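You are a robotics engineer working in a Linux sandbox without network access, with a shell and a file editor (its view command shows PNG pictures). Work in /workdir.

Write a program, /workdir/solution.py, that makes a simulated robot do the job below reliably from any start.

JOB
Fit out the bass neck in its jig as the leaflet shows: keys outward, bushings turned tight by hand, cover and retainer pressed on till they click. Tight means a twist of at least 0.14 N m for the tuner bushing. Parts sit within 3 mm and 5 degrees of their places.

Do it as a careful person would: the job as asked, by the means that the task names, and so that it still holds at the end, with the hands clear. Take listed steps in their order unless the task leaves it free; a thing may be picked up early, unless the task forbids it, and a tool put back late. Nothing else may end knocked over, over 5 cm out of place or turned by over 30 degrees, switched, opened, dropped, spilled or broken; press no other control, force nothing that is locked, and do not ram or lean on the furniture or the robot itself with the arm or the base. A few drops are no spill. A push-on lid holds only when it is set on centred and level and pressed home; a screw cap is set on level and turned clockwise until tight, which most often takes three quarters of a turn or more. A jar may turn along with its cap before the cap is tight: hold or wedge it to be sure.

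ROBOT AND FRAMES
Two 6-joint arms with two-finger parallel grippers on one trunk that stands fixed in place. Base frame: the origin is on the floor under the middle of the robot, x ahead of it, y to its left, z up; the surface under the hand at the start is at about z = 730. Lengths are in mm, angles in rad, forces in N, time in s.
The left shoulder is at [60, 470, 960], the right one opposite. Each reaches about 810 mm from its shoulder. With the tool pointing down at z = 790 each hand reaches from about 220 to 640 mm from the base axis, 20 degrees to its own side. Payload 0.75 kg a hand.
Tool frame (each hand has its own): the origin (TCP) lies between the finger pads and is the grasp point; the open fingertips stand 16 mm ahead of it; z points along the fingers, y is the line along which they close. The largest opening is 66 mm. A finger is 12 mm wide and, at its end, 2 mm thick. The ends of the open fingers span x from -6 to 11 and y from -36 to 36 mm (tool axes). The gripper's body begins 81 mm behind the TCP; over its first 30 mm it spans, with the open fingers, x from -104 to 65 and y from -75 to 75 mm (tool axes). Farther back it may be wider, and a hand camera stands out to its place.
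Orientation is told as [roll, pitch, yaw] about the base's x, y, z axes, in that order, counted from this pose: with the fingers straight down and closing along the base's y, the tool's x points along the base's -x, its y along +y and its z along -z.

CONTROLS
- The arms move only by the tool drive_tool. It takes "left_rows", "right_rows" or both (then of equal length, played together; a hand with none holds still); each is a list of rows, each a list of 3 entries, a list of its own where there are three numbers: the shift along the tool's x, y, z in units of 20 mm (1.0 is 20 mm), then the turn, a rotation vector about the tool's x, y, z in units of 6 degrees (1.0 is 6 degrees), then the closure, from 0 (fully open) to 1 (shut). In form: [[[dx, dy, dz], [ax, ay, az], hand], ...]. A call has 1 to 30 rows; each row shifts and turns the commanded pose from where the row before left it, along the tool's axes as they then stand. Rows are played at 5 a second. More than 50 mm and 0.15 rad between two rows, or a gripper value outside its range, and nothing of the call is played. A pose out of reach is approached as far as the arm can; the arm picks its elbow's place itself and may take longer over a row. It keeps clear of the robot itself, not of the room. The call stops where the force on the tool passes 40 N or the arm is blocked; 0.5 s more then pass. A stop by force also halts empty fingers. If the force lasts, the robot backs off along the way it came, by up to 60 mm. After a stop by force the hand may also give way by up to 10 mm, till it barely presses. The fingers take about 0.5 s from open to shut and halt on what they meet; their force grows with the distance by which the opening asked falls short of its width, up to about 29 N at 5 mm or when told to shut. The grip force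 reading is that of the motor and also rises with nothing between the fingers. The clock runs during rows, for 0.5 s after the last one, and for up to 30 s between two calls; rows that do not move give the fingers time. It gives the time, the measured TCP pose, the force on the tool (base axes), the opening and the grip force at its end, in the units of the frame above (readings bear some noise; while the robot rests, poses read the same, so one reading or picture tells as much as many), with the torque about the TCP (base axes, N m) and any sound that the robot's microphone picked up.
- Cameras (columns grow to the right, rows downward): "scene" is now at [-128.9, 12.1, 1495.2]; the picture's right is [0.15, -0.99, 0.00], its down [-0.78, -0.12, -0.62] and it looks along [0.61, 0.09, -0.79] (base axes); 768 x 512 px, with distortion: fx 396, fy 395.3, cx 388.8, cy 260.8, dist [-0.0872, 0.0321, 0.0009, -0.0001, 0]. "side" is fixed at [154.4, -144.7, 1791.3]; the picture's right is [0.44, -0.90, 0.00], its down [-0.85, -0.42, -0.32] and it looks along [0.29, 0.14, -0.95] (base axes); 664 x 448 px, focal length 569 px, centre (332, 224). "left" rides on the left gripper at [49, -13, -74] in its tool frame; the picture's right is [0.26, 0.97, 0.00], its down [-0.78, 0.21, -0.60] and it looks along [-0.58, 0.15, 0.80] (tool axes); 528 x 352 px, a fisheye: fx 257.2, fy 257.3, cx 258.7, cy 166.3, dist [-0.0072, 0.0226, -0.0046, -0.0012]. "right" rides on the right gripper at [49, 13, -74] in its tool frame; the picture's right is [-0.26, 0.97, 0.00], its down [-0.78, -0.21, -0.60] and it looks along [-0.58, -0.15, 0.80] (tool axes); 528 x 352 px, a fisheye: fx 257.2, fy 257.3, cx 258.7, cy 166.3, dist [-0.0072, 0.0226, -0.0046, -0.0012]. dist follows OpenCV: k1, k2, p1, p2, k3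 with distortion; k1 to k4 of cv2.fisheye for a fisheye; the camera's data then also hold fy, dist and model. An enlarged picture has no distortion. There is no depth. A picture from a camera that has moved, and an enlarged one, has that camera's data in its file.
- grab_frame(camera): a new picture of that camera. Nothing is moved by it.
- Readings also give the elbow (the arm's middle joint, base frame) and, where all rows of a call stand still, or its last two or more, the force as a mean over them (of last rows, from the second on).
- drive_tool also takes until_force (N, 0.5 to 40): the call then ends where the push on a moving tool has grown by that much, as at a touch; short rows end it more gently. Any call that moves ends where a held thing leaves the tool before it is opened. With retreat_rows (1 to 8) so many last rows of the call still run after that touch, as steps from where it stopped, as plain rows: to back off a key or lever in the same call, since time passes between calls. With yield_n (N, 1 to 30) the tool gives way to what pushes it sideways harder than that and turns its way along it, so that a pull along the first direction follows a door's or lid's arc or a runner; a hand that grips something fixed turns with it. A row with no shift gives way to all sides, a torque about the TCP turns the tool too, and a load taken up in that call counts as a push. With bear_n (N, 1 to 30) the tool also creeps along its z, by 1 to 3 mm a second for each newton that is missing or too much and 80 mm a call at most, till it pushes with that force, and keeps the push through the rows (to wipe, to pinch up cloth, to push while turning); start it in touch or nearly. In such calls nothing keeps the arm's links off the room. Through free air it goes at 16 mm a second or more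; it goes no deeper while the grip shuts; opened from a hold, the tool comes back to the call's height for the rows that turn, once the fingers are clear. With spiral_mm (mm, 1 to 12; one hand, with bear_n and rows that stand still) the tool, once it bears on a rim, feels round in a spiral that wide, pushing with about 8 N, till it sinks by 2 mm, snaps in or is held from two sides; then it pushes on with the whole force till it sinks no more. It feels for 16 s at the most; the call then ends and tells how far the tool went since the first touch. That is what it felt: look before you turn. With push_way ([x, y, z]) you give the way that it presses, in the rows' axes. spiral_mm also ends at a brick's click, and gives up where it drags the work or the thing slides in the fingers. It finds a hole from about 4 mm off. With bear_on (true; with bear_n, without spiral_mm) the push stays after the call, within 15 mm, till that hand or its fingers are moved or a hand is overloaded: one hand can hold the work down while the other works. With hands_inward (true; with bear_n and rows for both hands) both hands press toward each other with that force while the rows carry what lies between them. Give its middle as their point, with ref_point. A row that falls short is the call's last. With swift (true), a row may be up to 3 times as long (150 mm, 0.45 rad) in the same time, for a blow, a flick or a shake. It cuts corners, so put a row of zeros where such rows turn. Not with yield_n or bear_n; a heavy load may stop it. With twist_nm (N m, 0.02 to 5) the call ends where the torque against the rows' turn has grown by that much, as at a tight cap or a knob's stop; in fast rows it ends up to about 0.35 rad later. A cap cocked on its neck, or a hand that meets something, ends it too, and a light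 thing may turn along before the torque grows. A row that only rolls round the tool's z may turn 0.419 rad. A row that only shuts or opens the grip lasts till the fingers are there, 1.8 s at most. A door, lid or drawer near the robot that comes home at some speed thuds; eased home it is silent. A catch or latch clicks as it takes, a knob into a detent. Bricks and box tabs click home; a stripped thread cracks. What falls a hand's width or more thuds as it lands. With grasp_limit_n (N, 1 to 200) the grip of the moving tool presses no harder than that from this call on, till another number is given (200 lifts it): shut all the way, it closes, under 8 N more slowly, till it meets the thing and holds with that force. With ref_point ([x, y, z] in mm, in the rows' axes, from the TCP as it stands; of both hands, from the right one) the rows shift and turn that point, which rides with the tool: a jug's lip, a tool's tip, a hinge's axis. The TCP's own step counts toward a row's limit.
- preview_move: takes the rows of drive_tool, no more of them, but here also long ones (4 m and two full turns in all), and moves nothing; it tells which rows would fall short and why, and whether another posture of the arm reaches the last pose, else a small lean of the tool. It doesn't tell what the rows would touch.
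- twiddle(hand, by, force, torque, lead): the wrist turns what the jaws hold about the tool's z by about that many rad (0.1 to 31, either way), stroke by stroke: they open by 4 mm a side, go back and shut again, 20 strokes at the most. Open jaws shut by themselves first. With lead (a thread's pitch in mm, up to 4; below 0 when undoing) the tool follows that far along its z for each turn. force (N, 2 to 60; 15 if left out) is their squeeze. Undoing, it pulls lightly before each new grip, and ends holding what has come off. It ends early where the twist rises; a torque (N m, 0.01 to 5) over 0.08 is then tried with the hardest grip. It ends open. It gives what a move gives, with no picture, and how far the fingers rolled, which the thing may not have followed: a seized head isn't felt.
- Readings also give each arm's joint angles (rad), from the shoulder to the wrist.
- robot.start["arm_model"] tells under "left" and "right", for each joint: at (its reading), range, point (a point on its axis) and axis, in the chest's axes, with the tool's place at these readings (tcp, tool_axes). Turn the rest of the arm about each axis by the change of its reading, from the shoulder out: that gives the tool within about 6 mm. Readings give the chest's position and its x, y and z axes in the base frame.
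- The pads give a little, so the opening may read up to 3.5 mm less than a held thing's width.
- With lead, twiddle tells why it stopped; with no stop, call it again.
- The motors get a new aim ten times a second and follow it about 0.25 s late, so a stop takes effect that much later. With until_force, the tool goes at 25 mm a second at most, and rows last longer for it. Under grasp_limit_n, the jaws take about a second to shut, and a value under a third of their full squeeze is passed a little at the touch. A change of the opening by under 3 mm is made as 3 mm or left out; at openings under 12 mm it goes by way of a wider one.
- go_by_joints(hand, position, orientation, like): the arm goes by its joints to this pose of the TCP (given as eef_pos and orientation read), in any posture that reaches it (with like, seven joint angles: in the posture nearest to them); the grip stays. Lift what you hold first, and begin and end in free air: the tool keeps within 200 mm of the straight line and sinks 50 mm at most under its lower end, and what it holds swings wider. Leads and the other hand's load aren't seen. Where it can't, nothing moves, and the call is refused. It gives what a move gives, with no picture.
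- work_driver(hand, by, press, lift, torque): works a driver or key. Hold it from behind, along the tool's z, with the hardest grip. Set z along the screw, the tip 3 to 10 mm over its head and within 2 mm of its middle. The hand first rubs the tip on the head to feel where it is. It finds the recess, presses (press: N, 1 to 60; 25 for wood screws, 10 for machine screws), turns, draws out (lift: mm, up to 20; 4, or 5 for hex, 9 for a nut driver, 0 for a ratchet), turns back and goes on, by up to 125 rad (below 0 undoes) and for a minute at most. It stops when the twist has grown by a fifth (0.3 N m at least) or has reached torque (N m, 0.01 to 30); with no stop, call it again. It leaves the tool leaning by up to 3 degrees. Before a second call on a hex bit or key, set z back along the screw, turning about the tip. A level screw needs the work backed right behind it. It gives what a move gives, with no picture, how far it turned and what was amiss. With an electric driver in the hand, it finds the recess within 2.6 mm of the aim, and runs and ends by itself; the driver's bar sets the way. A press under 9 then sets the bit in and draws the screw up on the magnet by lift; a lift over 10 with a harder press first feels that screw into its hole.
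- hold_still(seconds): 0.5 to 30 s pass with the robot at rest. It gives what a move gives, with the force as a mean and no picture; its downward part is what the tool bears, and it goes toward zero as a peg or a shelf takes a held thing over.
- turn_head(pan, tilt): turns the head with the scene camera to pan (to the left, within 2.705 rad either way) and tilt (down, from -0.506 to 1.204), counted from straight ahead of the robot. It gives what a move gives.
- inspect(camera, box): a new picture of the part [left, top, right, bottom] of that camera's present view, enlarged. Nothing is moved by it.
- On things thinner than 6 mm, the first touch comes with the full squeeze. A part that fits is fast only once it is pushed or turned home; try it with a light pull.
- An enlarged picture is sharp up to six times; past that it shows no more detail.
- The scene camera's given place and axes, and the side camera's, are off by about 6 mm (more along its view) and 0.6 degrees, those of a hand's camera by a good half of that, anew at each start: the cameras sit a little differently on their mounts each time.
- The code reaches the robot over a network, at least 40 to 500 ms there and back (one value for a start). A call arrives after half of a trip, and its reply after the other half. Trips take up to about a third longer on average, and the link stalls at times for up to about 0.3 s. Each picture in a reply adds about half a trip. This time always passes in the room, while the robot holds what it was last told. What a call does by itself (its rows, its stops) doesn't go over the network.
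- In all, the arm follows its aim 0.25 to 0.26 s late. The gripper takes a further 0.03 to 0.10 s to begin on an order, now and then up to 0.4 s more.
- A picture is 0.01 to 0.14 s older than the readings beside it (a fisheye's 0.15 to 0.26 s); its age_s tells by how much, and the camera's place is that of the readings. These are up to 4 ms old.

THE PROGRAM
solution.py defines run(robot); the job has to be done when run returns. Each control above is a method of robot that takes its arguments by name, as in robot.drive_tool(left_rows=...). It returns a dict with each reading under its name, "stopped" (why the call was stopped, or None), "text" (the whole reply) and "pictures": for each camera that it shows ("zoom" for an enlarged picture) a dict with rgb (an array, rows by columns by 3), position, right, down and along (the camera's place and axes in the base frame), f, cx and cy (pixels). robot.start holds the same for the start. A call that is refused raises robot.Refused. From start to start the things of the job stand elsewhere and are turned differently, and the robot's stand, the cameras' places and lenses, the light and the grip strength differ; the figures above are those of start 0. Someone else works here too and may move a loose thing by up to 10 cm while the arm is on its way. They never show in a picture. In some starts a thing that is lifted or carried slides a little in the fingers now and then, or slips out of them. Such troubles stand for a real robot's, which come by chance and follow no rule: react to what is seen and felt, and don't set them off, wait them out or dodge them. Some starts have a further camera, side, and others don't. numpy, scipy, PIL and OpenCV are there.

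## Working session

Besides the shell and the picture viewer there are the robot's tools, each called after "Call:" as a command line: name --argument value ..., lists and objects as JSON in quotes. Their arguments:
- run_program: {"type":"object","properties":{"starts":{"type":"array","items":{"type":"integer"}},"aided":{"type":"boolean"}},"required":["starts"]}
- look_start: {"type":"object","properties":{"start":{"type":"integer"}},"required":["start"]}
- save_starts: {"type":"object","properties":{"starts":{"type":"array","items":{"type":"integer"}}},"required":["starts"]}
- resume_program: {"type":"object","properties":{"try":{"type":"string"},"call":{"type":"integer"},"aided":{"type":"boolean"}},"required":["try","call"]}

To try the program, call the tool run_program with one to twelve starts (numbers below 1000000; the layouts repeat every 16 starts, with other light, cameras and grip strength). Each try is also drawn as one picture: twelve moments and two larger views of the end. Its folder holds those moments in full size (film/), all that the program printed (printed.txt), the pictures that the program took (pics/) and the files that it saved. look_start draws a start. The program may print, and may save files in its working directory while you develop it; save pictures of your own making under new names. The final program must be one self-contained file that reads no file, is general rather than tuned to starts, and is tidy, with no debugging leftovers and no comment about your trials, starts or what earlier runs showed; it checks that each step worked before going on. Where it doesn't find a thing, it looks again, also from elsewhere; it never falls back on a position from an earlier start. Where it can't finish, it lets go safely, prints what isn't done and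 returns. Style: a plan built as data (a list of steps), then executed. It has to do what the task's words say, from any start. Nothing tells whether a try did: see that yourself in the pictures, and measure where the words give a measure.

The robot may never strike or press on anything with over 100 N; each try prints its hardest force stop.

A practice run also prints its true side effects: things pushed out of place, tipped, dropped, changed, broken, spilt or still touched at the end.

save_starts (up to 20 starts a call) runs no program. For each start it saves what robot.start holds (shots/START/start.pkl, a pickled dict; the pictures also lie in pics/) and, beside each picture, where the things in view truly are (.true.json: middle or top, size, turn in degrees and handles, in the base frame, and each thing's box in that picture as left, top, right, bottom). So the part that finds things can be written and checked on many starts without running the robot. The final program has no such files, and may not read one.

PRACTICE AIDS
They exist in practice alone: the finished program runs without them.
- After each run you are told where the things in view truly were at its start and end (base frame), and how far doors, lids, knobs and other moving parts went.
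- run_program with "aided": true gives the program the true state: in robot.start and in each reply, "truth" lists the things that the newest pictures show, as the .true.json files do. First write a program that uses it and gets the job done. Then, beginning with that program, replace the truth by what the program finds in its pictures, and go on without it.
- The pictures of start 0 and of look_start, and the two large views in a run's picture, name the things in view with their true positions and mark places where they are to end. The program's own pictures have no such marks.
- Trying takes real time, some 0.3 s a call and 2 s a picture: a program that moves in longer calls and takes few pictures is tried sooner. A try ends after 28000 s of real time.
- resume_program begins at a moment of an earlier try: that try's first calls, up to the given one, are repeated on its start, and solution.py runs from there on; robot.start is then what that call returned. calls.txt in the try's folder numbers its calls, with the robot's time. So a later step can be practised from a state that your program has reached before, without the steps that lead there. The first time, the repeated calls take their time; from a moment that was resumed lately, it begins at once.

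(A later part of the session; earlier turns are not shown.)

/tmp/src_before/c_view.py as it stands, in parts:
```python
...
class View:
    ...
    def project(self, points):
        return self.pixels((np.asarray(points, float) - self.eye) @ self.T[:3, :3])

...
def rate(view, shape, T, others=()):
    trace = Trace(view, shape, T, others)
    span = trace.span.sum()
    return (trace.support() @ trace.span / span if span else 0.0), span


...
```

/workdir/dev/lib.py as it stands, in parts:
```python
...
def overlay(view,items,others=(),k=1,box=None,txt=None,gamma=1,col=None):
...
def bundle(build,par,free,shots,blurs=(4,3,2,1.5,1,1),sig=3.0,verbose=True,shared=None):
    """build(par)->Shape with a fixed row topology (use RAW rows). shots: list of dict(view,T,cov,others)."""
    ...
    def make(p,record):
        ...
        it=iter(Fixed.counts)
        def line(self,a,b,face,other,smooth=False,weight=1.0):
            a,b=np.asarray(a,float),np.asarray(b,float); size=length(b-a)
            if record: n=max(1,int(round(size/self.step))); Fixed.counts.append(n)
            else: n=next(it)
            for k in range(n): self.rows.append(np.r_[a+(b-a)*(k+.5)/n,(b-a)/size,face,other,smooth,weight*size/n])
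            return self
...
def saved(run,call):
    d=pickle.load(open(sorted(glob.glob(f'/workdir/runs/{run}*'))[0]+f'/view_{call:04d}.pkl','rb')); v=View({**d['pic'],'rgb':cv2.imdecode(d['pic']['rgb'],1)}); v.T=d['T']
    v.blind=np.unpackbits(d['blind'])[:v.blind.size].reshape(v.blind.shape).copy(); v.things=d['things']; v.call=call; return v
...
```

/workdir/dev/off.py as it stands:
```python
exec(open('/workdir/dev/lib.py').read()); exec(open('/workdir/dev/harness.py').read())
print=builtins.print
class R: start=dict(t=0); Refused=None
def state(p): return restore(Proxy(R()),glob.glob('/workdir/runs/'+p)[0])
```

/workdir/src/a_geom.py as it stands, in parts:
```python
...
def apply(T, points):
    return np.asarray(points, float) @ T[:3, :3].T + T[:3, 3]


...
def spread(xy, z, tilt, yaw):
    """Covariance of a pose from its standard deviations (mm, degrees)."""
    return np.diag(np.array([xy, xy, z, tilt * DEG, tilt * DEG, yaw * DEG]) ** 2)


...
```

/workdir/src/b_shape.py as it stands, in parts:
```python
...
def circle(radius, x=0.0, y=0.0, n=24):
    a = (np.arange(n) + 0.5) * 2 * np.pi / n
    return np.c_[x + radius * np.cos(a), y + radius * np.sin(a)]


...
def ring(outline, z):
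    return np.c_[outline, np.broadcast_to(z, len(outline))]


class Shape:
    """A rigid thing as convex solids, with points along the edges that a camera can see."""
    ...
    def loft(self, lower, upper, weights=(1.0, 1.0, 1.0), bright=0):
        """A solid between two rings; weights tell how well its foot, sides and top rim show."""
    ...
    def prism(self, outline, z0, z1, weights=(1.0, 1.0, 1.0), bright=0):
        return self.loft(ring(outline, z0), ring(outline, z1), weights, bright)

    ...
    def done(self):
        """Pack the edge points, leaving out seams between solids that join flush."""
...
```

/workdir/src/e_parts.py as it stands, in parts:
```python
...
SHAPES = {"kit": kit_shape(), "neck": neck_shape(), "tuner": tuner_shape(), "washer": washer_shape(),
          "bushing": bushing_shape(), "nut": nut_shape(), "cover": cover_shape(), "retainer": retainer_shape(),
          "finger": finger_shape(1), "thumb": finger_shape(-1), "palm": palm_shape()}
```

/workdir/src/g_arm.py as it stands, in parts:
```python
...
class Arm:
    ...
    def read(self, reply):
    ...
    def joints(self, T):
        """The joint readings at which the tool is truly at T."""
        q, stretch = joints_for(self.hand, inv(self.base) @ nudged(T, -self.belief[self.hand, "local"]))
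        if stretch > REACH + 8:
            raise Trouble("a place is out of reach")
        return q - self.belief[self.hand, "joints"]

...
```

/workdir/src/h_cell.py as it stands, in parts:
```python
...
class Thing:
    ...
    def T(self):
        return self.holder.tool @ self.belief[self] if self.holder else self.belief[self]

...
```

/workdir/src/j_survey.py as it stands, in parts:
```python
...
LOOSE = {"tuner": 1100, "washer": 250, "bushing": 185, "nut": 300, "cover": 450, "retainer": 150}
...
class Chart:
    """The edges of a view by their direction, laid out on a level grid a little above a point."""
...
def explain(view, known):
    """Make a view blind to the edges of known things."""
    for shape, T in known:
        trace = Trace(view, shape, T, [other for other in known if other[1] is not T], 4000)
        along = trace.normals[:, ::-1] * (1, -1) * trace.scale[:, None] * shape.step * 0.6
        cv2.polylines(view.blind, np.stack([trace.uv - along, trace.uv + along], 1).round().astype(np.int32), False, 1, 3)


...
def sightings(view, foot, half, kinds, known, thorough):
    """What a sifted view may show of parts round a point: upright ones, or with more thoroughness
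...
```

```bash
cd /workdir; cat dev/jl.py; cat src/d_kin.py; cat > /tmp/j.py <<'E'
exec(open('/workdir/dev/off.py').read())
f=open('/workdir/runs/050_start0/joints.pkl','rb'); L=[]
while True:
    try: L.append(pickle.load(f))
    except EOFError: break
np.set_printoptions(precision=3,suppress=True,linewidth=200)
for d in L:
    if 125<=d['call']<=153: print(d['call'],d['by'][:6],'want',d['path'][-1],'miss',((d['q']-d['path'][-1])*1000).round(),'aim-q',((d['aim']-d['q'])*1000).round(),'F',d['F'],'M',d['M'])
E
python /tmp/j.py
```

```text
exec(open('/workdir/dev/lib.py').read())
def jl(run):
    out=[]
    with open(glob.glob(f'/workdir/runs/{run}/joints.pkl')[0],'rb') as f:
        while True:
            try: out.append(pickle.load(f))
            except EOFError: return out
# ---------------------------------------------------------------- kinematics

SIDE = {"left": -1, "right": 1}
DOWN = np.diag([-1.0, 1.0, -1.0])
UPPER_ARM, FOREARM, HAND = np.array([59.55, 0, 300.0]), 300.0, 199.7
JOINT_LOW = np.array([-2.9, -1.65, 0.2, -2.9, 0.25, -2.85])
JOINT_HIGH = np.array([2.9, 1.208, 2.95, 2.9, 2.05, 2.85])
HAND_POINTS = np.array([[0, 0, -HAND], [-34, 48, -75], [-34, -48, -75], [25, 0, -70], [0, 0, 0]])
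COLUMN_RADII, STAND_FRONT, STAND_TOP = np.array([92.0, 115, 115, 133, 90]), 206.0, 858.0


def shoulder(hand):
    return np.array([60.0, -470.0 * SIDE[hand], 960.0])


def chain(hand, q):
    """The tool's pose at these joint angles, with each joint's axis and a point on it."""
    s, base = SIDE[hand], shoulder(hand)
    R0 = rz(s * q[0])
    R1 = R0 @ ry(q[1])
    R2 = R1 @ ry(q[2])
    R3 = R2 @ rz(s * q[3])
    R5 = R3 @ ry(q[4]) @ rz(s * q[5])
    elbow = base + R1 @ UPPER_ARM
    wrist = elbow + R2[:, 2] * FOREARM
    axes = np.array([s * Z, R0[:, 1], R0[:, 1], s * R2[:, 2], R3[:, 1], s * R5[:, 2]])
    return pose(R5, wrist + R5[:, 2] * HAND), axes, np.array([base, base, elbow, wrist, wrist, wrist])


def joints_for(hand, T):
    """The joint angles for tool poses, elbow up, and how far each wrist is from the shoulder."""
    s, R = SIDE[hand], T[..., :3, :3]
    w = T[..., :3, 3] - R[..., 2] * HAND - shoulder(hand)
    turn, out = np.arctan2(w[..., 1], w[..., 0]), np.hypot(w[..., 0], w[..., 1])
    stretch, upper, crook = np.hypot(out, w[..., 2]), length(UPPER_ARM), np.arctan2(UPPER_ARM[0], UPPER_ARM[2])
    bend = np.arccos(np.clip((stretch ** 2 - upper ** 2 - FOREARM ** 2) / (2 * upper * FOREARM), -1, 1))
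    slope = np.arctan2(out, w[..., 2]) + np.arctan2(upper * np.sin(bend), FOREARM + upper * np.cos(bend))
    c, d, e, f = (v[..., None] for v in (np.cos(turn), np.sin(turn), np.cos(slope), np.sin(slope)))
    radial, second = c * R[..., 0, :] + d * R[..., 1, :], c * R[..., 1, :] - d * R[..., 0, :]
    first, third = e * radial - f * R[..., 2, :], f * radial + e * R[..., 2, :]
    return np.stack([s * turn, slope - bend - crook, bend + crook, s * np.arctan2(second[..., 2], first[..., 2]),
                     np.arccos(np.clip(third[..., 2], -1, 1)), s * np.arctan2(third[..., 1], -third[..., 0])], -1), stretch


def elbow_room(hand, T):
    """How far a hand at these poses keeps from its shoulder's column and from the robot's stand."""
    points = np.swapaxes(T[..., :3, :3] @ HAND_POINTS.T, -1, -2) + T[..., None, :3, 3]
    column = np.linalg.norm((points - shoulder(hand))[..., :2], axis=-1) - COLUMN_RADII
    return np.minimum(column, np.maximum(points[..., 0] - STAND_FRONT, points[..., 2] - STAND_TOP)).min(-1)


def jacobian(hand, q, point):
    _, axes, origins = chain(hand, q)
    return np.vstack([np.cross(axes, point - origins).T, axes.T])


def mount(hand):
    """The hand camera's nominal pose in the tool frame."""
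    s = SIDE[hand]
    along = unit(np.array([-0.5767, -0.154 * s, 0.8023]))
    right = unit(np.cross(Z, along) * -1)
    return pose(np.c_[right, np.cross(along, right), along], (49, 13 * s, -74))


def tool_reading(reply, hand):
    roll, pitch, yaw = reply[hand + "_orientation"]
    return pose(rz(yaw) @ ry(pitch) @ rx(roll) @ DOWN, reply[hand + "_eef_pos"])


def tool_at(point, yaw=0.0, tilt=0.0):
    """The fingers point down, tipped by tilt toward the heading yaw."""
    return pose(rz(yaw) @ ry(-tilt) @ DOWN, point)
125 cross want [-0.232  0.411  2.474  1.718  0.625  0.35 ] miss [ 3. -3. -5. -1. -3.  8.] aim-q [ -3. -13.   3.   2.   6.  -8.] F [1.9 1.  0. ] M [-0.09  0.06 -0.06]
127 settle want [-0.236  0.447  2.465  1.746  0.631  0.306] miss [ 2. -3.  5.  4. -4. -1.] aim-q [ -2. -14.  -6.  -3.   7.   1.] F [ 0.  -0.7 -1.1] M [-0.16  0.1   0.01]
128 settle want [-0.236  0.447  2.465  1.746  0.631  0.306] miss [ -1.   2.   3.  14.   1. -14.] aim-q [  0. -17.  -8. -16.   4.  15.] F [-1.8 -0.7  0.6] M [-0.12  0.07  0.02]
130 pick want [-0.238  0.517  2.451  1.812  0.642  0.217] miss [ -7. -11.   3.  -5.   9.  -2.] aim-q [ 7. -4. -8. -1. -4.  6.] F [-6.6 -3.2  8.2] M [0.29 0.06 0.22]
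131 move want [-0.245  0.443  2.466  1.744  0.643  0.297] miss [ 3. -4. -7. -1. -6.  4.] aim-q [ -4. -12.   2.  -4.  10.  -1.] F [ 2.2 -0.7 -0.9] M [-0.08  0.02 -0.05]
133 settle want [-0.239  0.448  2.463  1.735  0.634  0.313] miss [ -1.  -1.   3. -11.   1.  15.] aim-q [  0. -15.  -7.   7.   3. -12.] F [-2.3  0.1 -1.1] M [-0.06  0.   -0.03]
134 settle want [-0.239  0.448  2.463  1.735  0.634  0.313] miss [ -2.  -2.  -4. -12.  -1.  11.] aim-q [  3. -13.  -2.  14.   4. -14.] F [ 0.8 -1.1 -1.6] M [ 0.14 -0.07  0.07]
135 settle want [-0.239  0.448  2.463  1.735  0.634  0.313] miss [ 2.  2.  0.  5.  1. -3.] aim-q [ -1. -16.  -5.   1.   3.  -4.] F [-0.5 -1.2 -0.7] M [-0.11  0.04  0.01]
136 pick want [-0.237  0.526  2.451  1.822  0.645  0.205] miss [ -7. -25.  11.  -3.  12.  -3.] aim-q [  8.   9. -15.   8.  -9.  -3.] F [-12.7  -7.   20.6] M [0.33 0.34 0.42]
137 move want [-0.244  0.438  2.474  1.755  0.648  0.283] miss [-0. -4. -7.  6. -1. -6.] aim-q [  1. -11.   3.  -2.   5.   1.] F [ 2.9 -1.4 -0.2] M [-0.15  0.04 -0.01]
139 settle want [-0.24   0.448  2.462  1.732  0.635  0.314] miss [ 0.  0.  4.  5. -0. -4.] aim-q [  0. -16.  -8.  -2.   3.  -0.] F [ 0.1 -1.5 -2.3] M [ 0.14 -0.07  0.06]
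140 settle want [-0.24   0.448  2.462  1.732  0.635  0.314] miss [ -3.  -3.   2. -15.   0.  16.] aim-q [  3. -12.  -8.  16.   3. -18.] F [-3.1  1.3 -0.9] M [-0.02 -0.02 -0.01]
141 settle want [-0.24   0.448  2.462  1.732  0.635  0.314] miss [-3.  1.  0. -6.  2.  5.] aim-q [  4. -16.  -7.  10.   2. -10.] F [-2.2  0.  -0.7] M [-0.01 -0.02 -0.02]
142 pick want [-0.239  0.53   2.45   1.821  0.646  0.203] miss [ -6. -26.   7. -13.   8.   7.] aim-q [  8.  11. -13.  19.  -6. -13.] F [-14.8  -6.8  18.9] M [0.49 0.25 0.37]
143 move want [-0.245  0.441  2.469  1.744  0.646  0.291] miss [-1. -8. -7. -4. -4.  3.] aim-q [ 2. -7.  1.  9.  7. -8.] F [ 2.7 -0.9 -0.7] M [-0.11  0.1  -0.03]
145 settle want [-0.24   0.448  2.462  1.73   0.636  0.317] miss [-1.  1. -0. -2.  1. -4.] aim-q [  3. -16.  -5.   6.   2.  -0.] F [ 0.6 -0.2 -2.1] M [ 0.02 -0.02  0.03]
146 pick want [-0.239  0.53   2.45   1.82   0.647  0.203] miss [ -7. -21.   4.  -2.   9.  -3.] aim-q [10.  4. -8.  7. -7.  2.] F [-8.  -4.9 12.6] M [0.37 0.09 0.32]
147 move want [-0.246  0.446  2.467  1.756  0.648  0.28 ] miss [ 2. -5. -5. -1. -3.  5.] aim-q [ -1. -11.   1.   5.   6.  -6.] F [ 2.2 -1.  -1.6] M [-0.07  0.05  0.02]
149 settle want [-0.241  0.449  2.46   1.727  0.637  0.319] miss [-1. -9.  7.  1. -4. -0.] aim-q [  2.  -7. -11.   3.   6.  -1.] F [-1.6  0.3  0. ] M [-0.07  0.08 -0.03]
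150 settle want [-0.241  0.449  2.46   1.727  0.637  0.319] miss [-2. -1.  3. -8. -0. 11.] aim-q [  4. -10. -12.  10.   4. -12.] F [-2.1 -0.1 -0.9] M [ 0.   -0.03  0.01]
151 settle want [-0.241  0.449  2.46   1.727  0.637  0.319] miss [ 2. -1. -3.  2.  2. -1.] aim-q [  1. -10.  -7.   4.   3.  -3.] F [-0.8  1.6  0.6] M [-0.19  0.07 -0.02]
152 pick want [-0.238  0.53   2.454  1.824  0.649  0.199] miss [-11. -21.   1. -19.  17.  12.] aim-q [ 13.  10.  -9.  23. -13. -16.] F [-13.2  -8.3  22.2] M [0.6  0.26 0.44]
153 move want [-0.249  0.445  2.468  1.743  0.657  0.292] miss [  0.  -4.  -5.   8.  -1. -11.] aim-q [ 1. -7. -2. -4.  5.  7.] F [ 2.9 -0.9 -0.3] M [-0.12  0.09  0.03]
```

```bash
cd /workdir; cat dev/raw | head -20; cat > /tmp/v.py <<'E'
exec(open('/workdir/dev/lib.py').read())
ims=[]
for run,c in (('050_start0',124),('050_start0',126),('050_start0',129),('050_start7',109),('050_start7',111),('050_start7',115),('050_start7',121),('050_start7',123),('050_start7',128)):
    v=saved(run,c); T=[t[1] for t in saved(run,{109:111,121:123}.get(c,c)).things if t[0]=='cover'][-1]
    u=v.project(apply(T,(0,0,6))).astype(int); x0,y0=np.clip(u-110,0,528-220)
    im=overlay(v,[],box=(x0,y0,x0+220,y0+220),k=2,txt=f'{run} {c}',gamma=.6); ims.append(im)
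cv2.imwrite('/tmp/a.png',np.vstack([np.hstack(ims[k:k+3]) for k in (0,3,6)]))
E
python /tmp/v.py
```

```text
#!/usr/bin/env python
# raw RUN n1,n2,... [cols] [crop x0,y0,x1,y1] [size]: raw hand pictures -> /tmp/a.png
import sys,pickle,glob,cv2,numpy as np
exec(open('/workdir/dev/plot.py').read())
d=sorted(glob.glob('/workdir/runs/'+sys.argv[1]+'*'))[0]; ims=[]
for n in sys.argv[2].split(','):
    im=cv2.imdecode(pickle.load(open(f'{d}/view_{int(n):04d}.pkl','rb'))['pic']['rgb'],1)[...,::-1].copy()
    if len(sys.argv)>4: x0,y0,x1,y1=map(int,sys.argv[4].split(',')); im=im[y0:y1,x0:x1]
    s=int(sys.argv[5]) if len(sys.argv)>5 else 400
    im=cv2.resize(im,(s*im.shape[1]//im.shape[0],s),interpolation=cv2.INTER_AREA); cv2.putText(im,n,(3,14),0,.5,(0,255,255)); ims.append(im)
grid(ims,int(sys.argv[3]) if len(sys.argv)>3 else 3,'/tmp/a.png')
```

View /tmp/a.png

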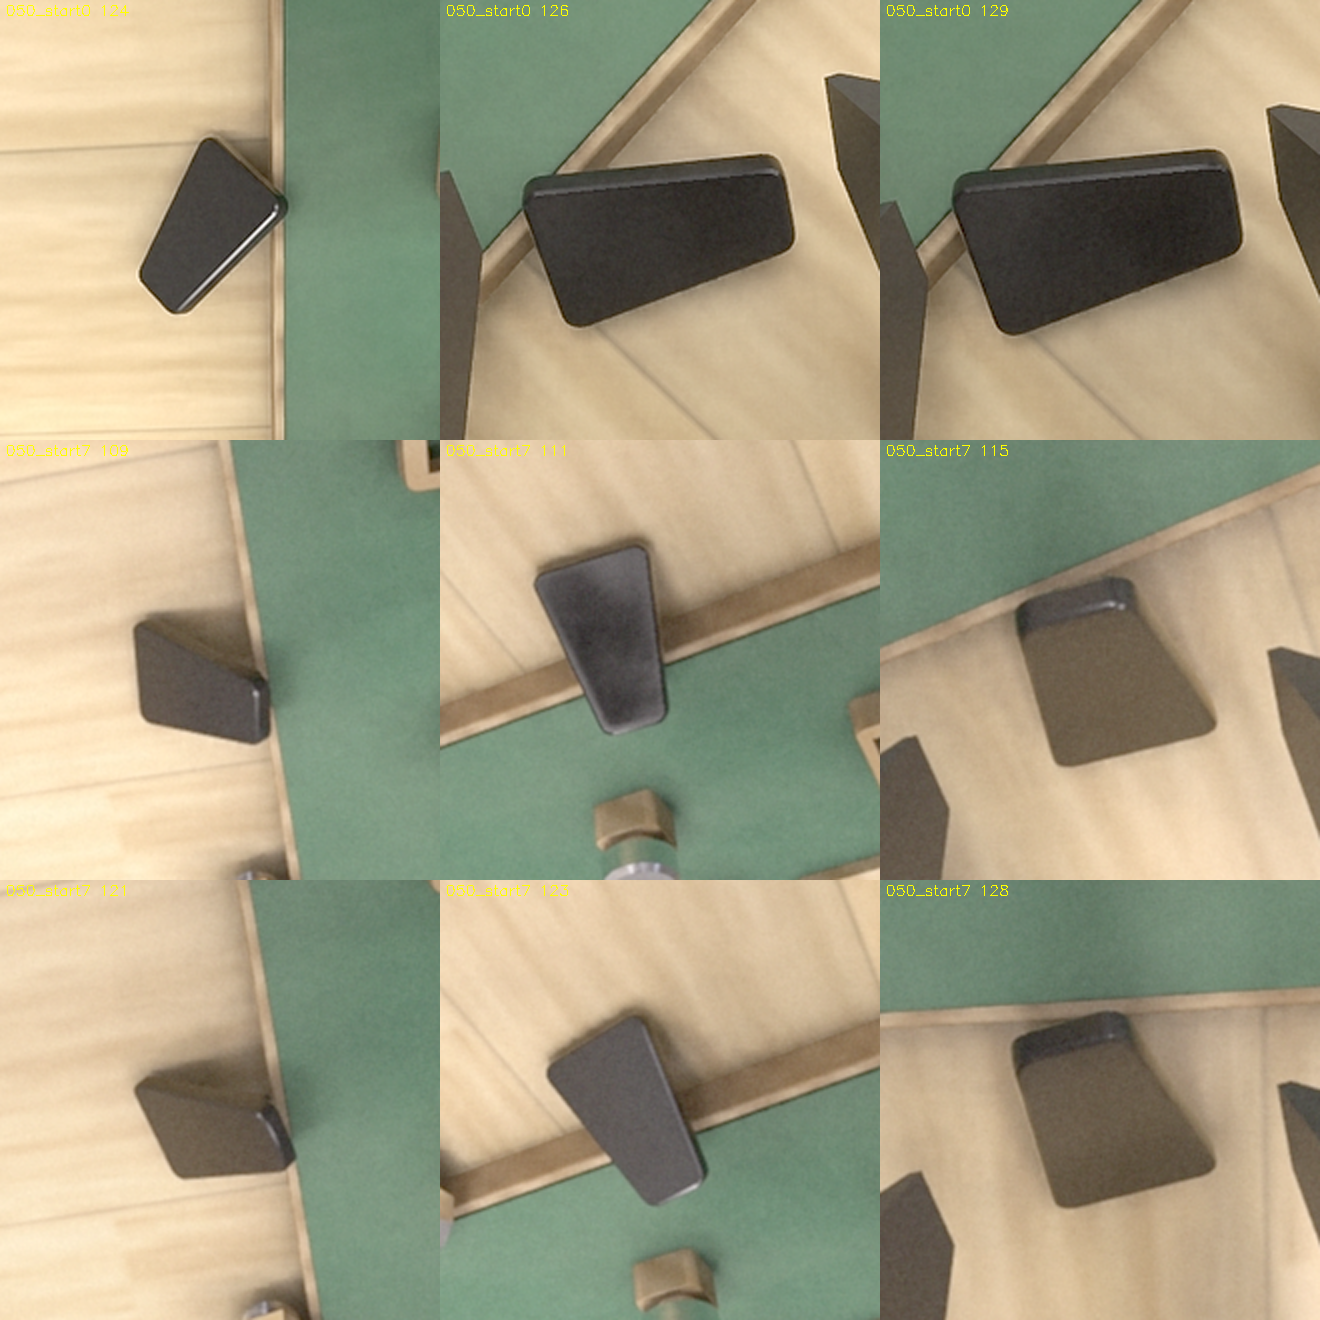

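```bash
cd /workdir; cat > /tmp/r.py <<'E'
exec(open('/workdir/dev/lib.py').read())
ims=[]
for c in (129,131):
    v=saved('050_start11',c); known=[(SHAPES[k],T) for k,T,sure,f in v.things if sure or k not in LOOSE]
    print([(k,T[:3,3].round(),T[2,:3].round(2),sure) for k,T,sure,f in v.things if k=='retainer'])
    b0=v.blind.copy(); explain(v,known)
    foot=np.array([145,-62,12.])
    seen=sorted(sightings(v,foot,(25,25),['retainer'],known,2),key=lambda o:-o.worth)
    for o in seen[:5]: print(c,o.T[:3,3].round(1),o.T[:3,2].round(2),round(o.score,2),round(o.worth),o.level)
    u=v.project(foot+8*Z).astype(int); x0,y0=np.clip(u-80,0,528-160)
    old=[T for k,T,s,f in v.things if k=='retainer'][0]
    ims.append(overlay(v,[],box=(x0,y0,x0+160,y0+160),k=3))
    ims.append(overlay(v,[(SHAPES['retainer'],old)],box=(x0,y0,x0+160,y0+160),k=3))
    ims.append(overlay(v,[(SHAPES['retainer'],seen[0].T)] if seen else [],box=(x0,y0,x0+160,y0+160),k=3))
    ch=Chart(v,foot,(25,25),1.0,70); print('gate',(ch.maps.max(0)[55:-55,55:-55]>.4).sum())
cv2.imwrite('/tmp/a.png',np.vstack([np.hstack(ims[k:k+3]) for k in (0,3)]))
E
python /tmp/r.py
```

```text
[('retainer', array([143., -70.,  20.]), array([0.87, 0.5 , 0.  ]), False)]
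129 [141.7 -71.1  19.8] [0.27 0.96 0.  ] 0.42 55 True
129 [151.  -48.5  11.5] [-0.59 -0.44  0.68] 0.27 4 False
129 [150.2 -48.3  13.6] [-0.6  -0.42  0.68] 0.26 4 False
129 [147.9 -49.5  15.6] [-0.57 -0.32  0.76] 0.25 0 False
129 [148.5 -47.3   9. ] [-0.36 -0.54  0.76] 0.25 0 False
gate 546
[('retainer', array([143., -70.,  20.]), array([0.87, 0.5 , 0.  ]), False)]
131 [142.  -71.5  19.6] [0.29 0.96 0.01] 0.44 65 True
131 [144.2 -43.2   9.4] [-0.1  -0.77  0.63] 0.31 16 False
131 [148.3 -65.9  12.4] [-0.47  0.37  0.8 ] 0.29 12 False
131 [145.6 -43.2   8.5] [-0.13 -0.76  0.64] 0.29 10 False
131 [148.3 -65.5  11.8] [-0.45  0.35  0.82] 0.28 10 False
gate 659
```

View /tmp/a.png

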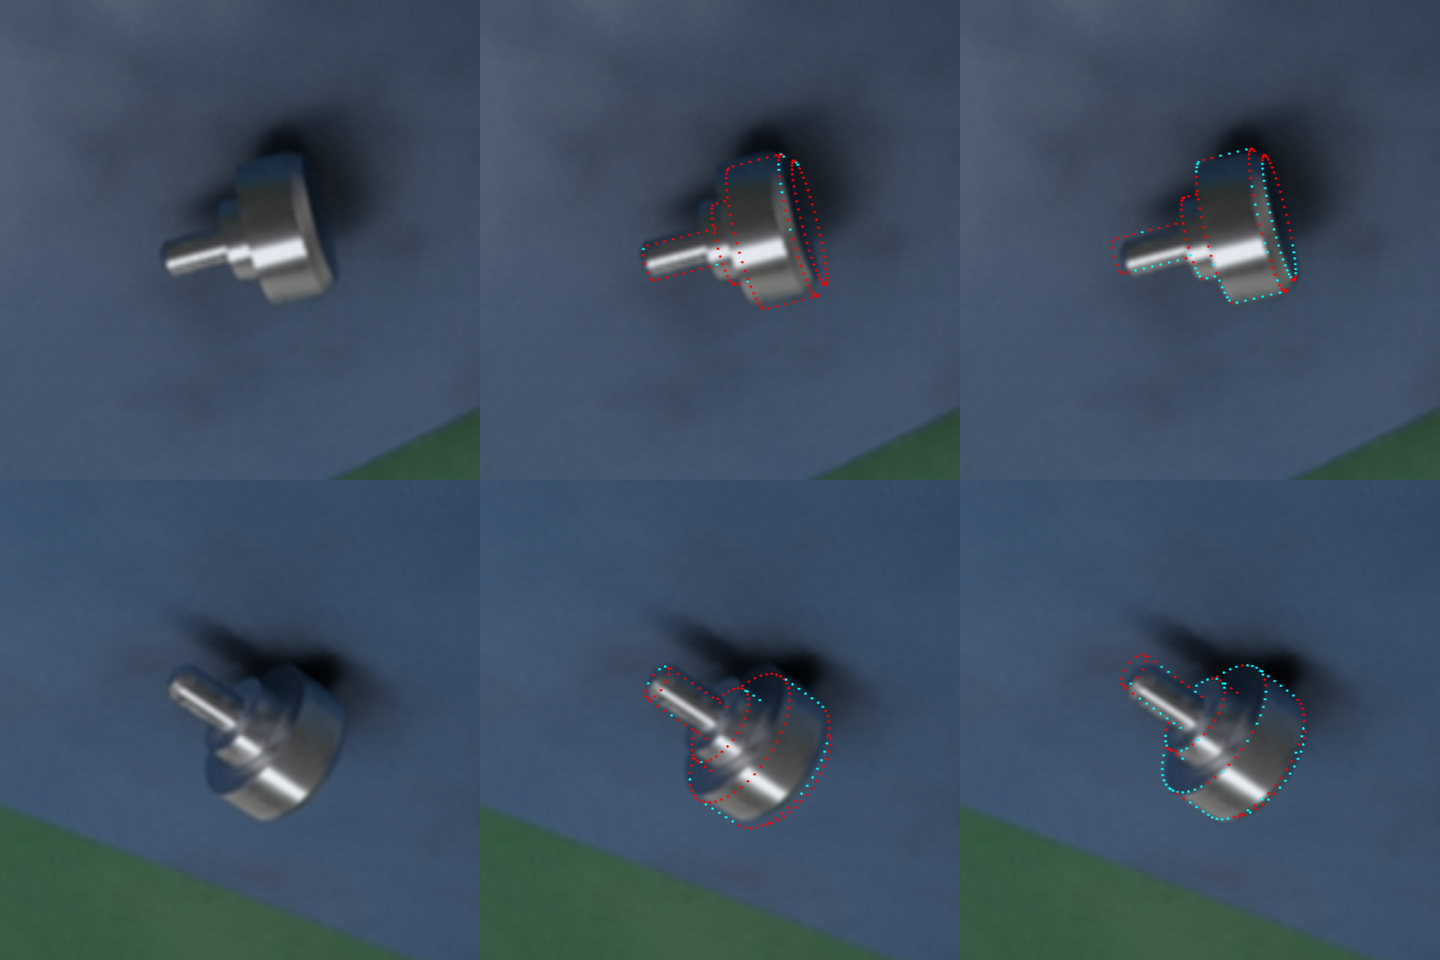

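```bash
cd /workdir; cat > /tmp/r.py <<'E'
exec(open('/workdir/dev/lib.py').read())
def build(p):
    s=Shape(1.0).prism(circle(p['rp'],n=12),p['z0'],p['z1'],(.5,1,0)).prism(circle(p['rn'],n=16),p['z1'],p['z2'],(.7,.5,0))
    s.prism(circle(p['rh']),p['z2'],17.2,(1,1,.5))
    return s.loft(ring(circle(p['rh']),17.2),ring(circle(p['rt']),p['z4']),(0,0,1)).done()
par=dict(rp=2.0,z0=1.0,z1=8.7,rn=4.6,z2=11.4,rh=8.0,rt=7.0,z4=18.4)
shots=[]
vs=[saved('050_start11',c) for c in (129,131)]
known=[(SHAPES[k],T) for k,T,sure,f in vs[0].things if sure or k not in LOOSE]
o=max(sightings(vs[1],np.array([145,-62,12.]),(25,25),['retainer'],known,1),key=lambda o:o.worth)
shots.append(dict(views=vs,T=o.T,cov=spread(1,.5,1,3)))
for cs in ((112,114,116),(120,),(122,)):
    vs=[saved('050_start11',c) for c in cs]; T=[t[1] for t in vs[-1].things if t[0]=='retainer'][-1]
    shots.append(dict(views=vs,T=T,cov=spread(1,.5,1,3)))
par,S=bundle(build,par,list(par),shots,blurs=(2,1.5,1,1),sig=1.0)
ims=[]
for s in shots:
    for v in s['views']:
        u=v.project(apply(s['T'],S.middle)).astype(int); x0,y0=np.clip(u-70,0,528-140)
        ims.append(overlay(v,[(S,s['T'])],box=(x0,y0,x0+140,y0+140),k=2.5,txt=f'{v.call} {rate(v,S,s["T"])[0]:.2f}'))
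ims.append(ims[0]*0)
cv2.imwrite('/tmp/a.png',np.vstack([np.hstack(ims[k:k+4]) for k in (0,4)]))
E
python /tmp/r.py
```

```text
Traceback (most recent call last):
  File "/tmp/r.py", line 15, in <module>
    par,S=bundle(build,par,list(par),shots,blurs=(2,1.5,1,1),sig=1.0)
          ~~~~~~^^^^^^^^^^^^^^^^^^^^^^^^^^^^^^^^^^^^^^^^^^^^^^^^^^^^^
  File "<string>", line 49, in bundle
  File "<string>", line 43, in make
  File "/tmp/r.py", line 4, in build
    s.prism(circle(p['rh']),p['z2'],17.2,(1,1,.5))
    ~~~~~~~^^^^^^^^^^^^^^^^^^^^^^^^^^^^^^^^^^^^^^^
  File "/workdir/src/b_shape.py", line 74, in prism
    return self.loft(ring(outline, z0), ring(outline, z1), weights, bright)
           ~~~~~~~~~^^^^^^^^^^^^^^^^^^^^^^^^^^^^^^^^^^^^^^^^^^^^^^^^^^^^^^^
  File "/workdir/src/b_shape.py", line 70, in loft
    self.line(upper[k], above[k], top, side, weight=weights[2], bright=bright)
    ~~~~~~~~~^^^^^^^^^^^^^^^^^^^^^^^^^^^^^^^^^^^^^^^^^^^^^^^^^^^^^^^^^^^^^^^^^
TypeError: bundle.<locals>.make.<locals>.line() got an unexpected keyword argument 'bright'. Did you mean 'weight'?
```

```bash
cd /workdir; sed -i 's/def line(self,a,b,face,other,smooth=False,weight=1.0):/def line(self,a,b,face,other,smooth=False,weight=1.0,bright=0):/; s/smooth,weight\*size\/n\])/smooth,weight*size\/n,bright])/' dev/lib.py; python /tmp/r.py
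```

```text
rp=1.96±0.03 z0=0.75±0.21 z1=8.50±0.14 rn=4.56±0.03 z2=11.49±0.11 rh=8.03±0.02 rt=3.04±0.52 z4=17.90±0.13
```

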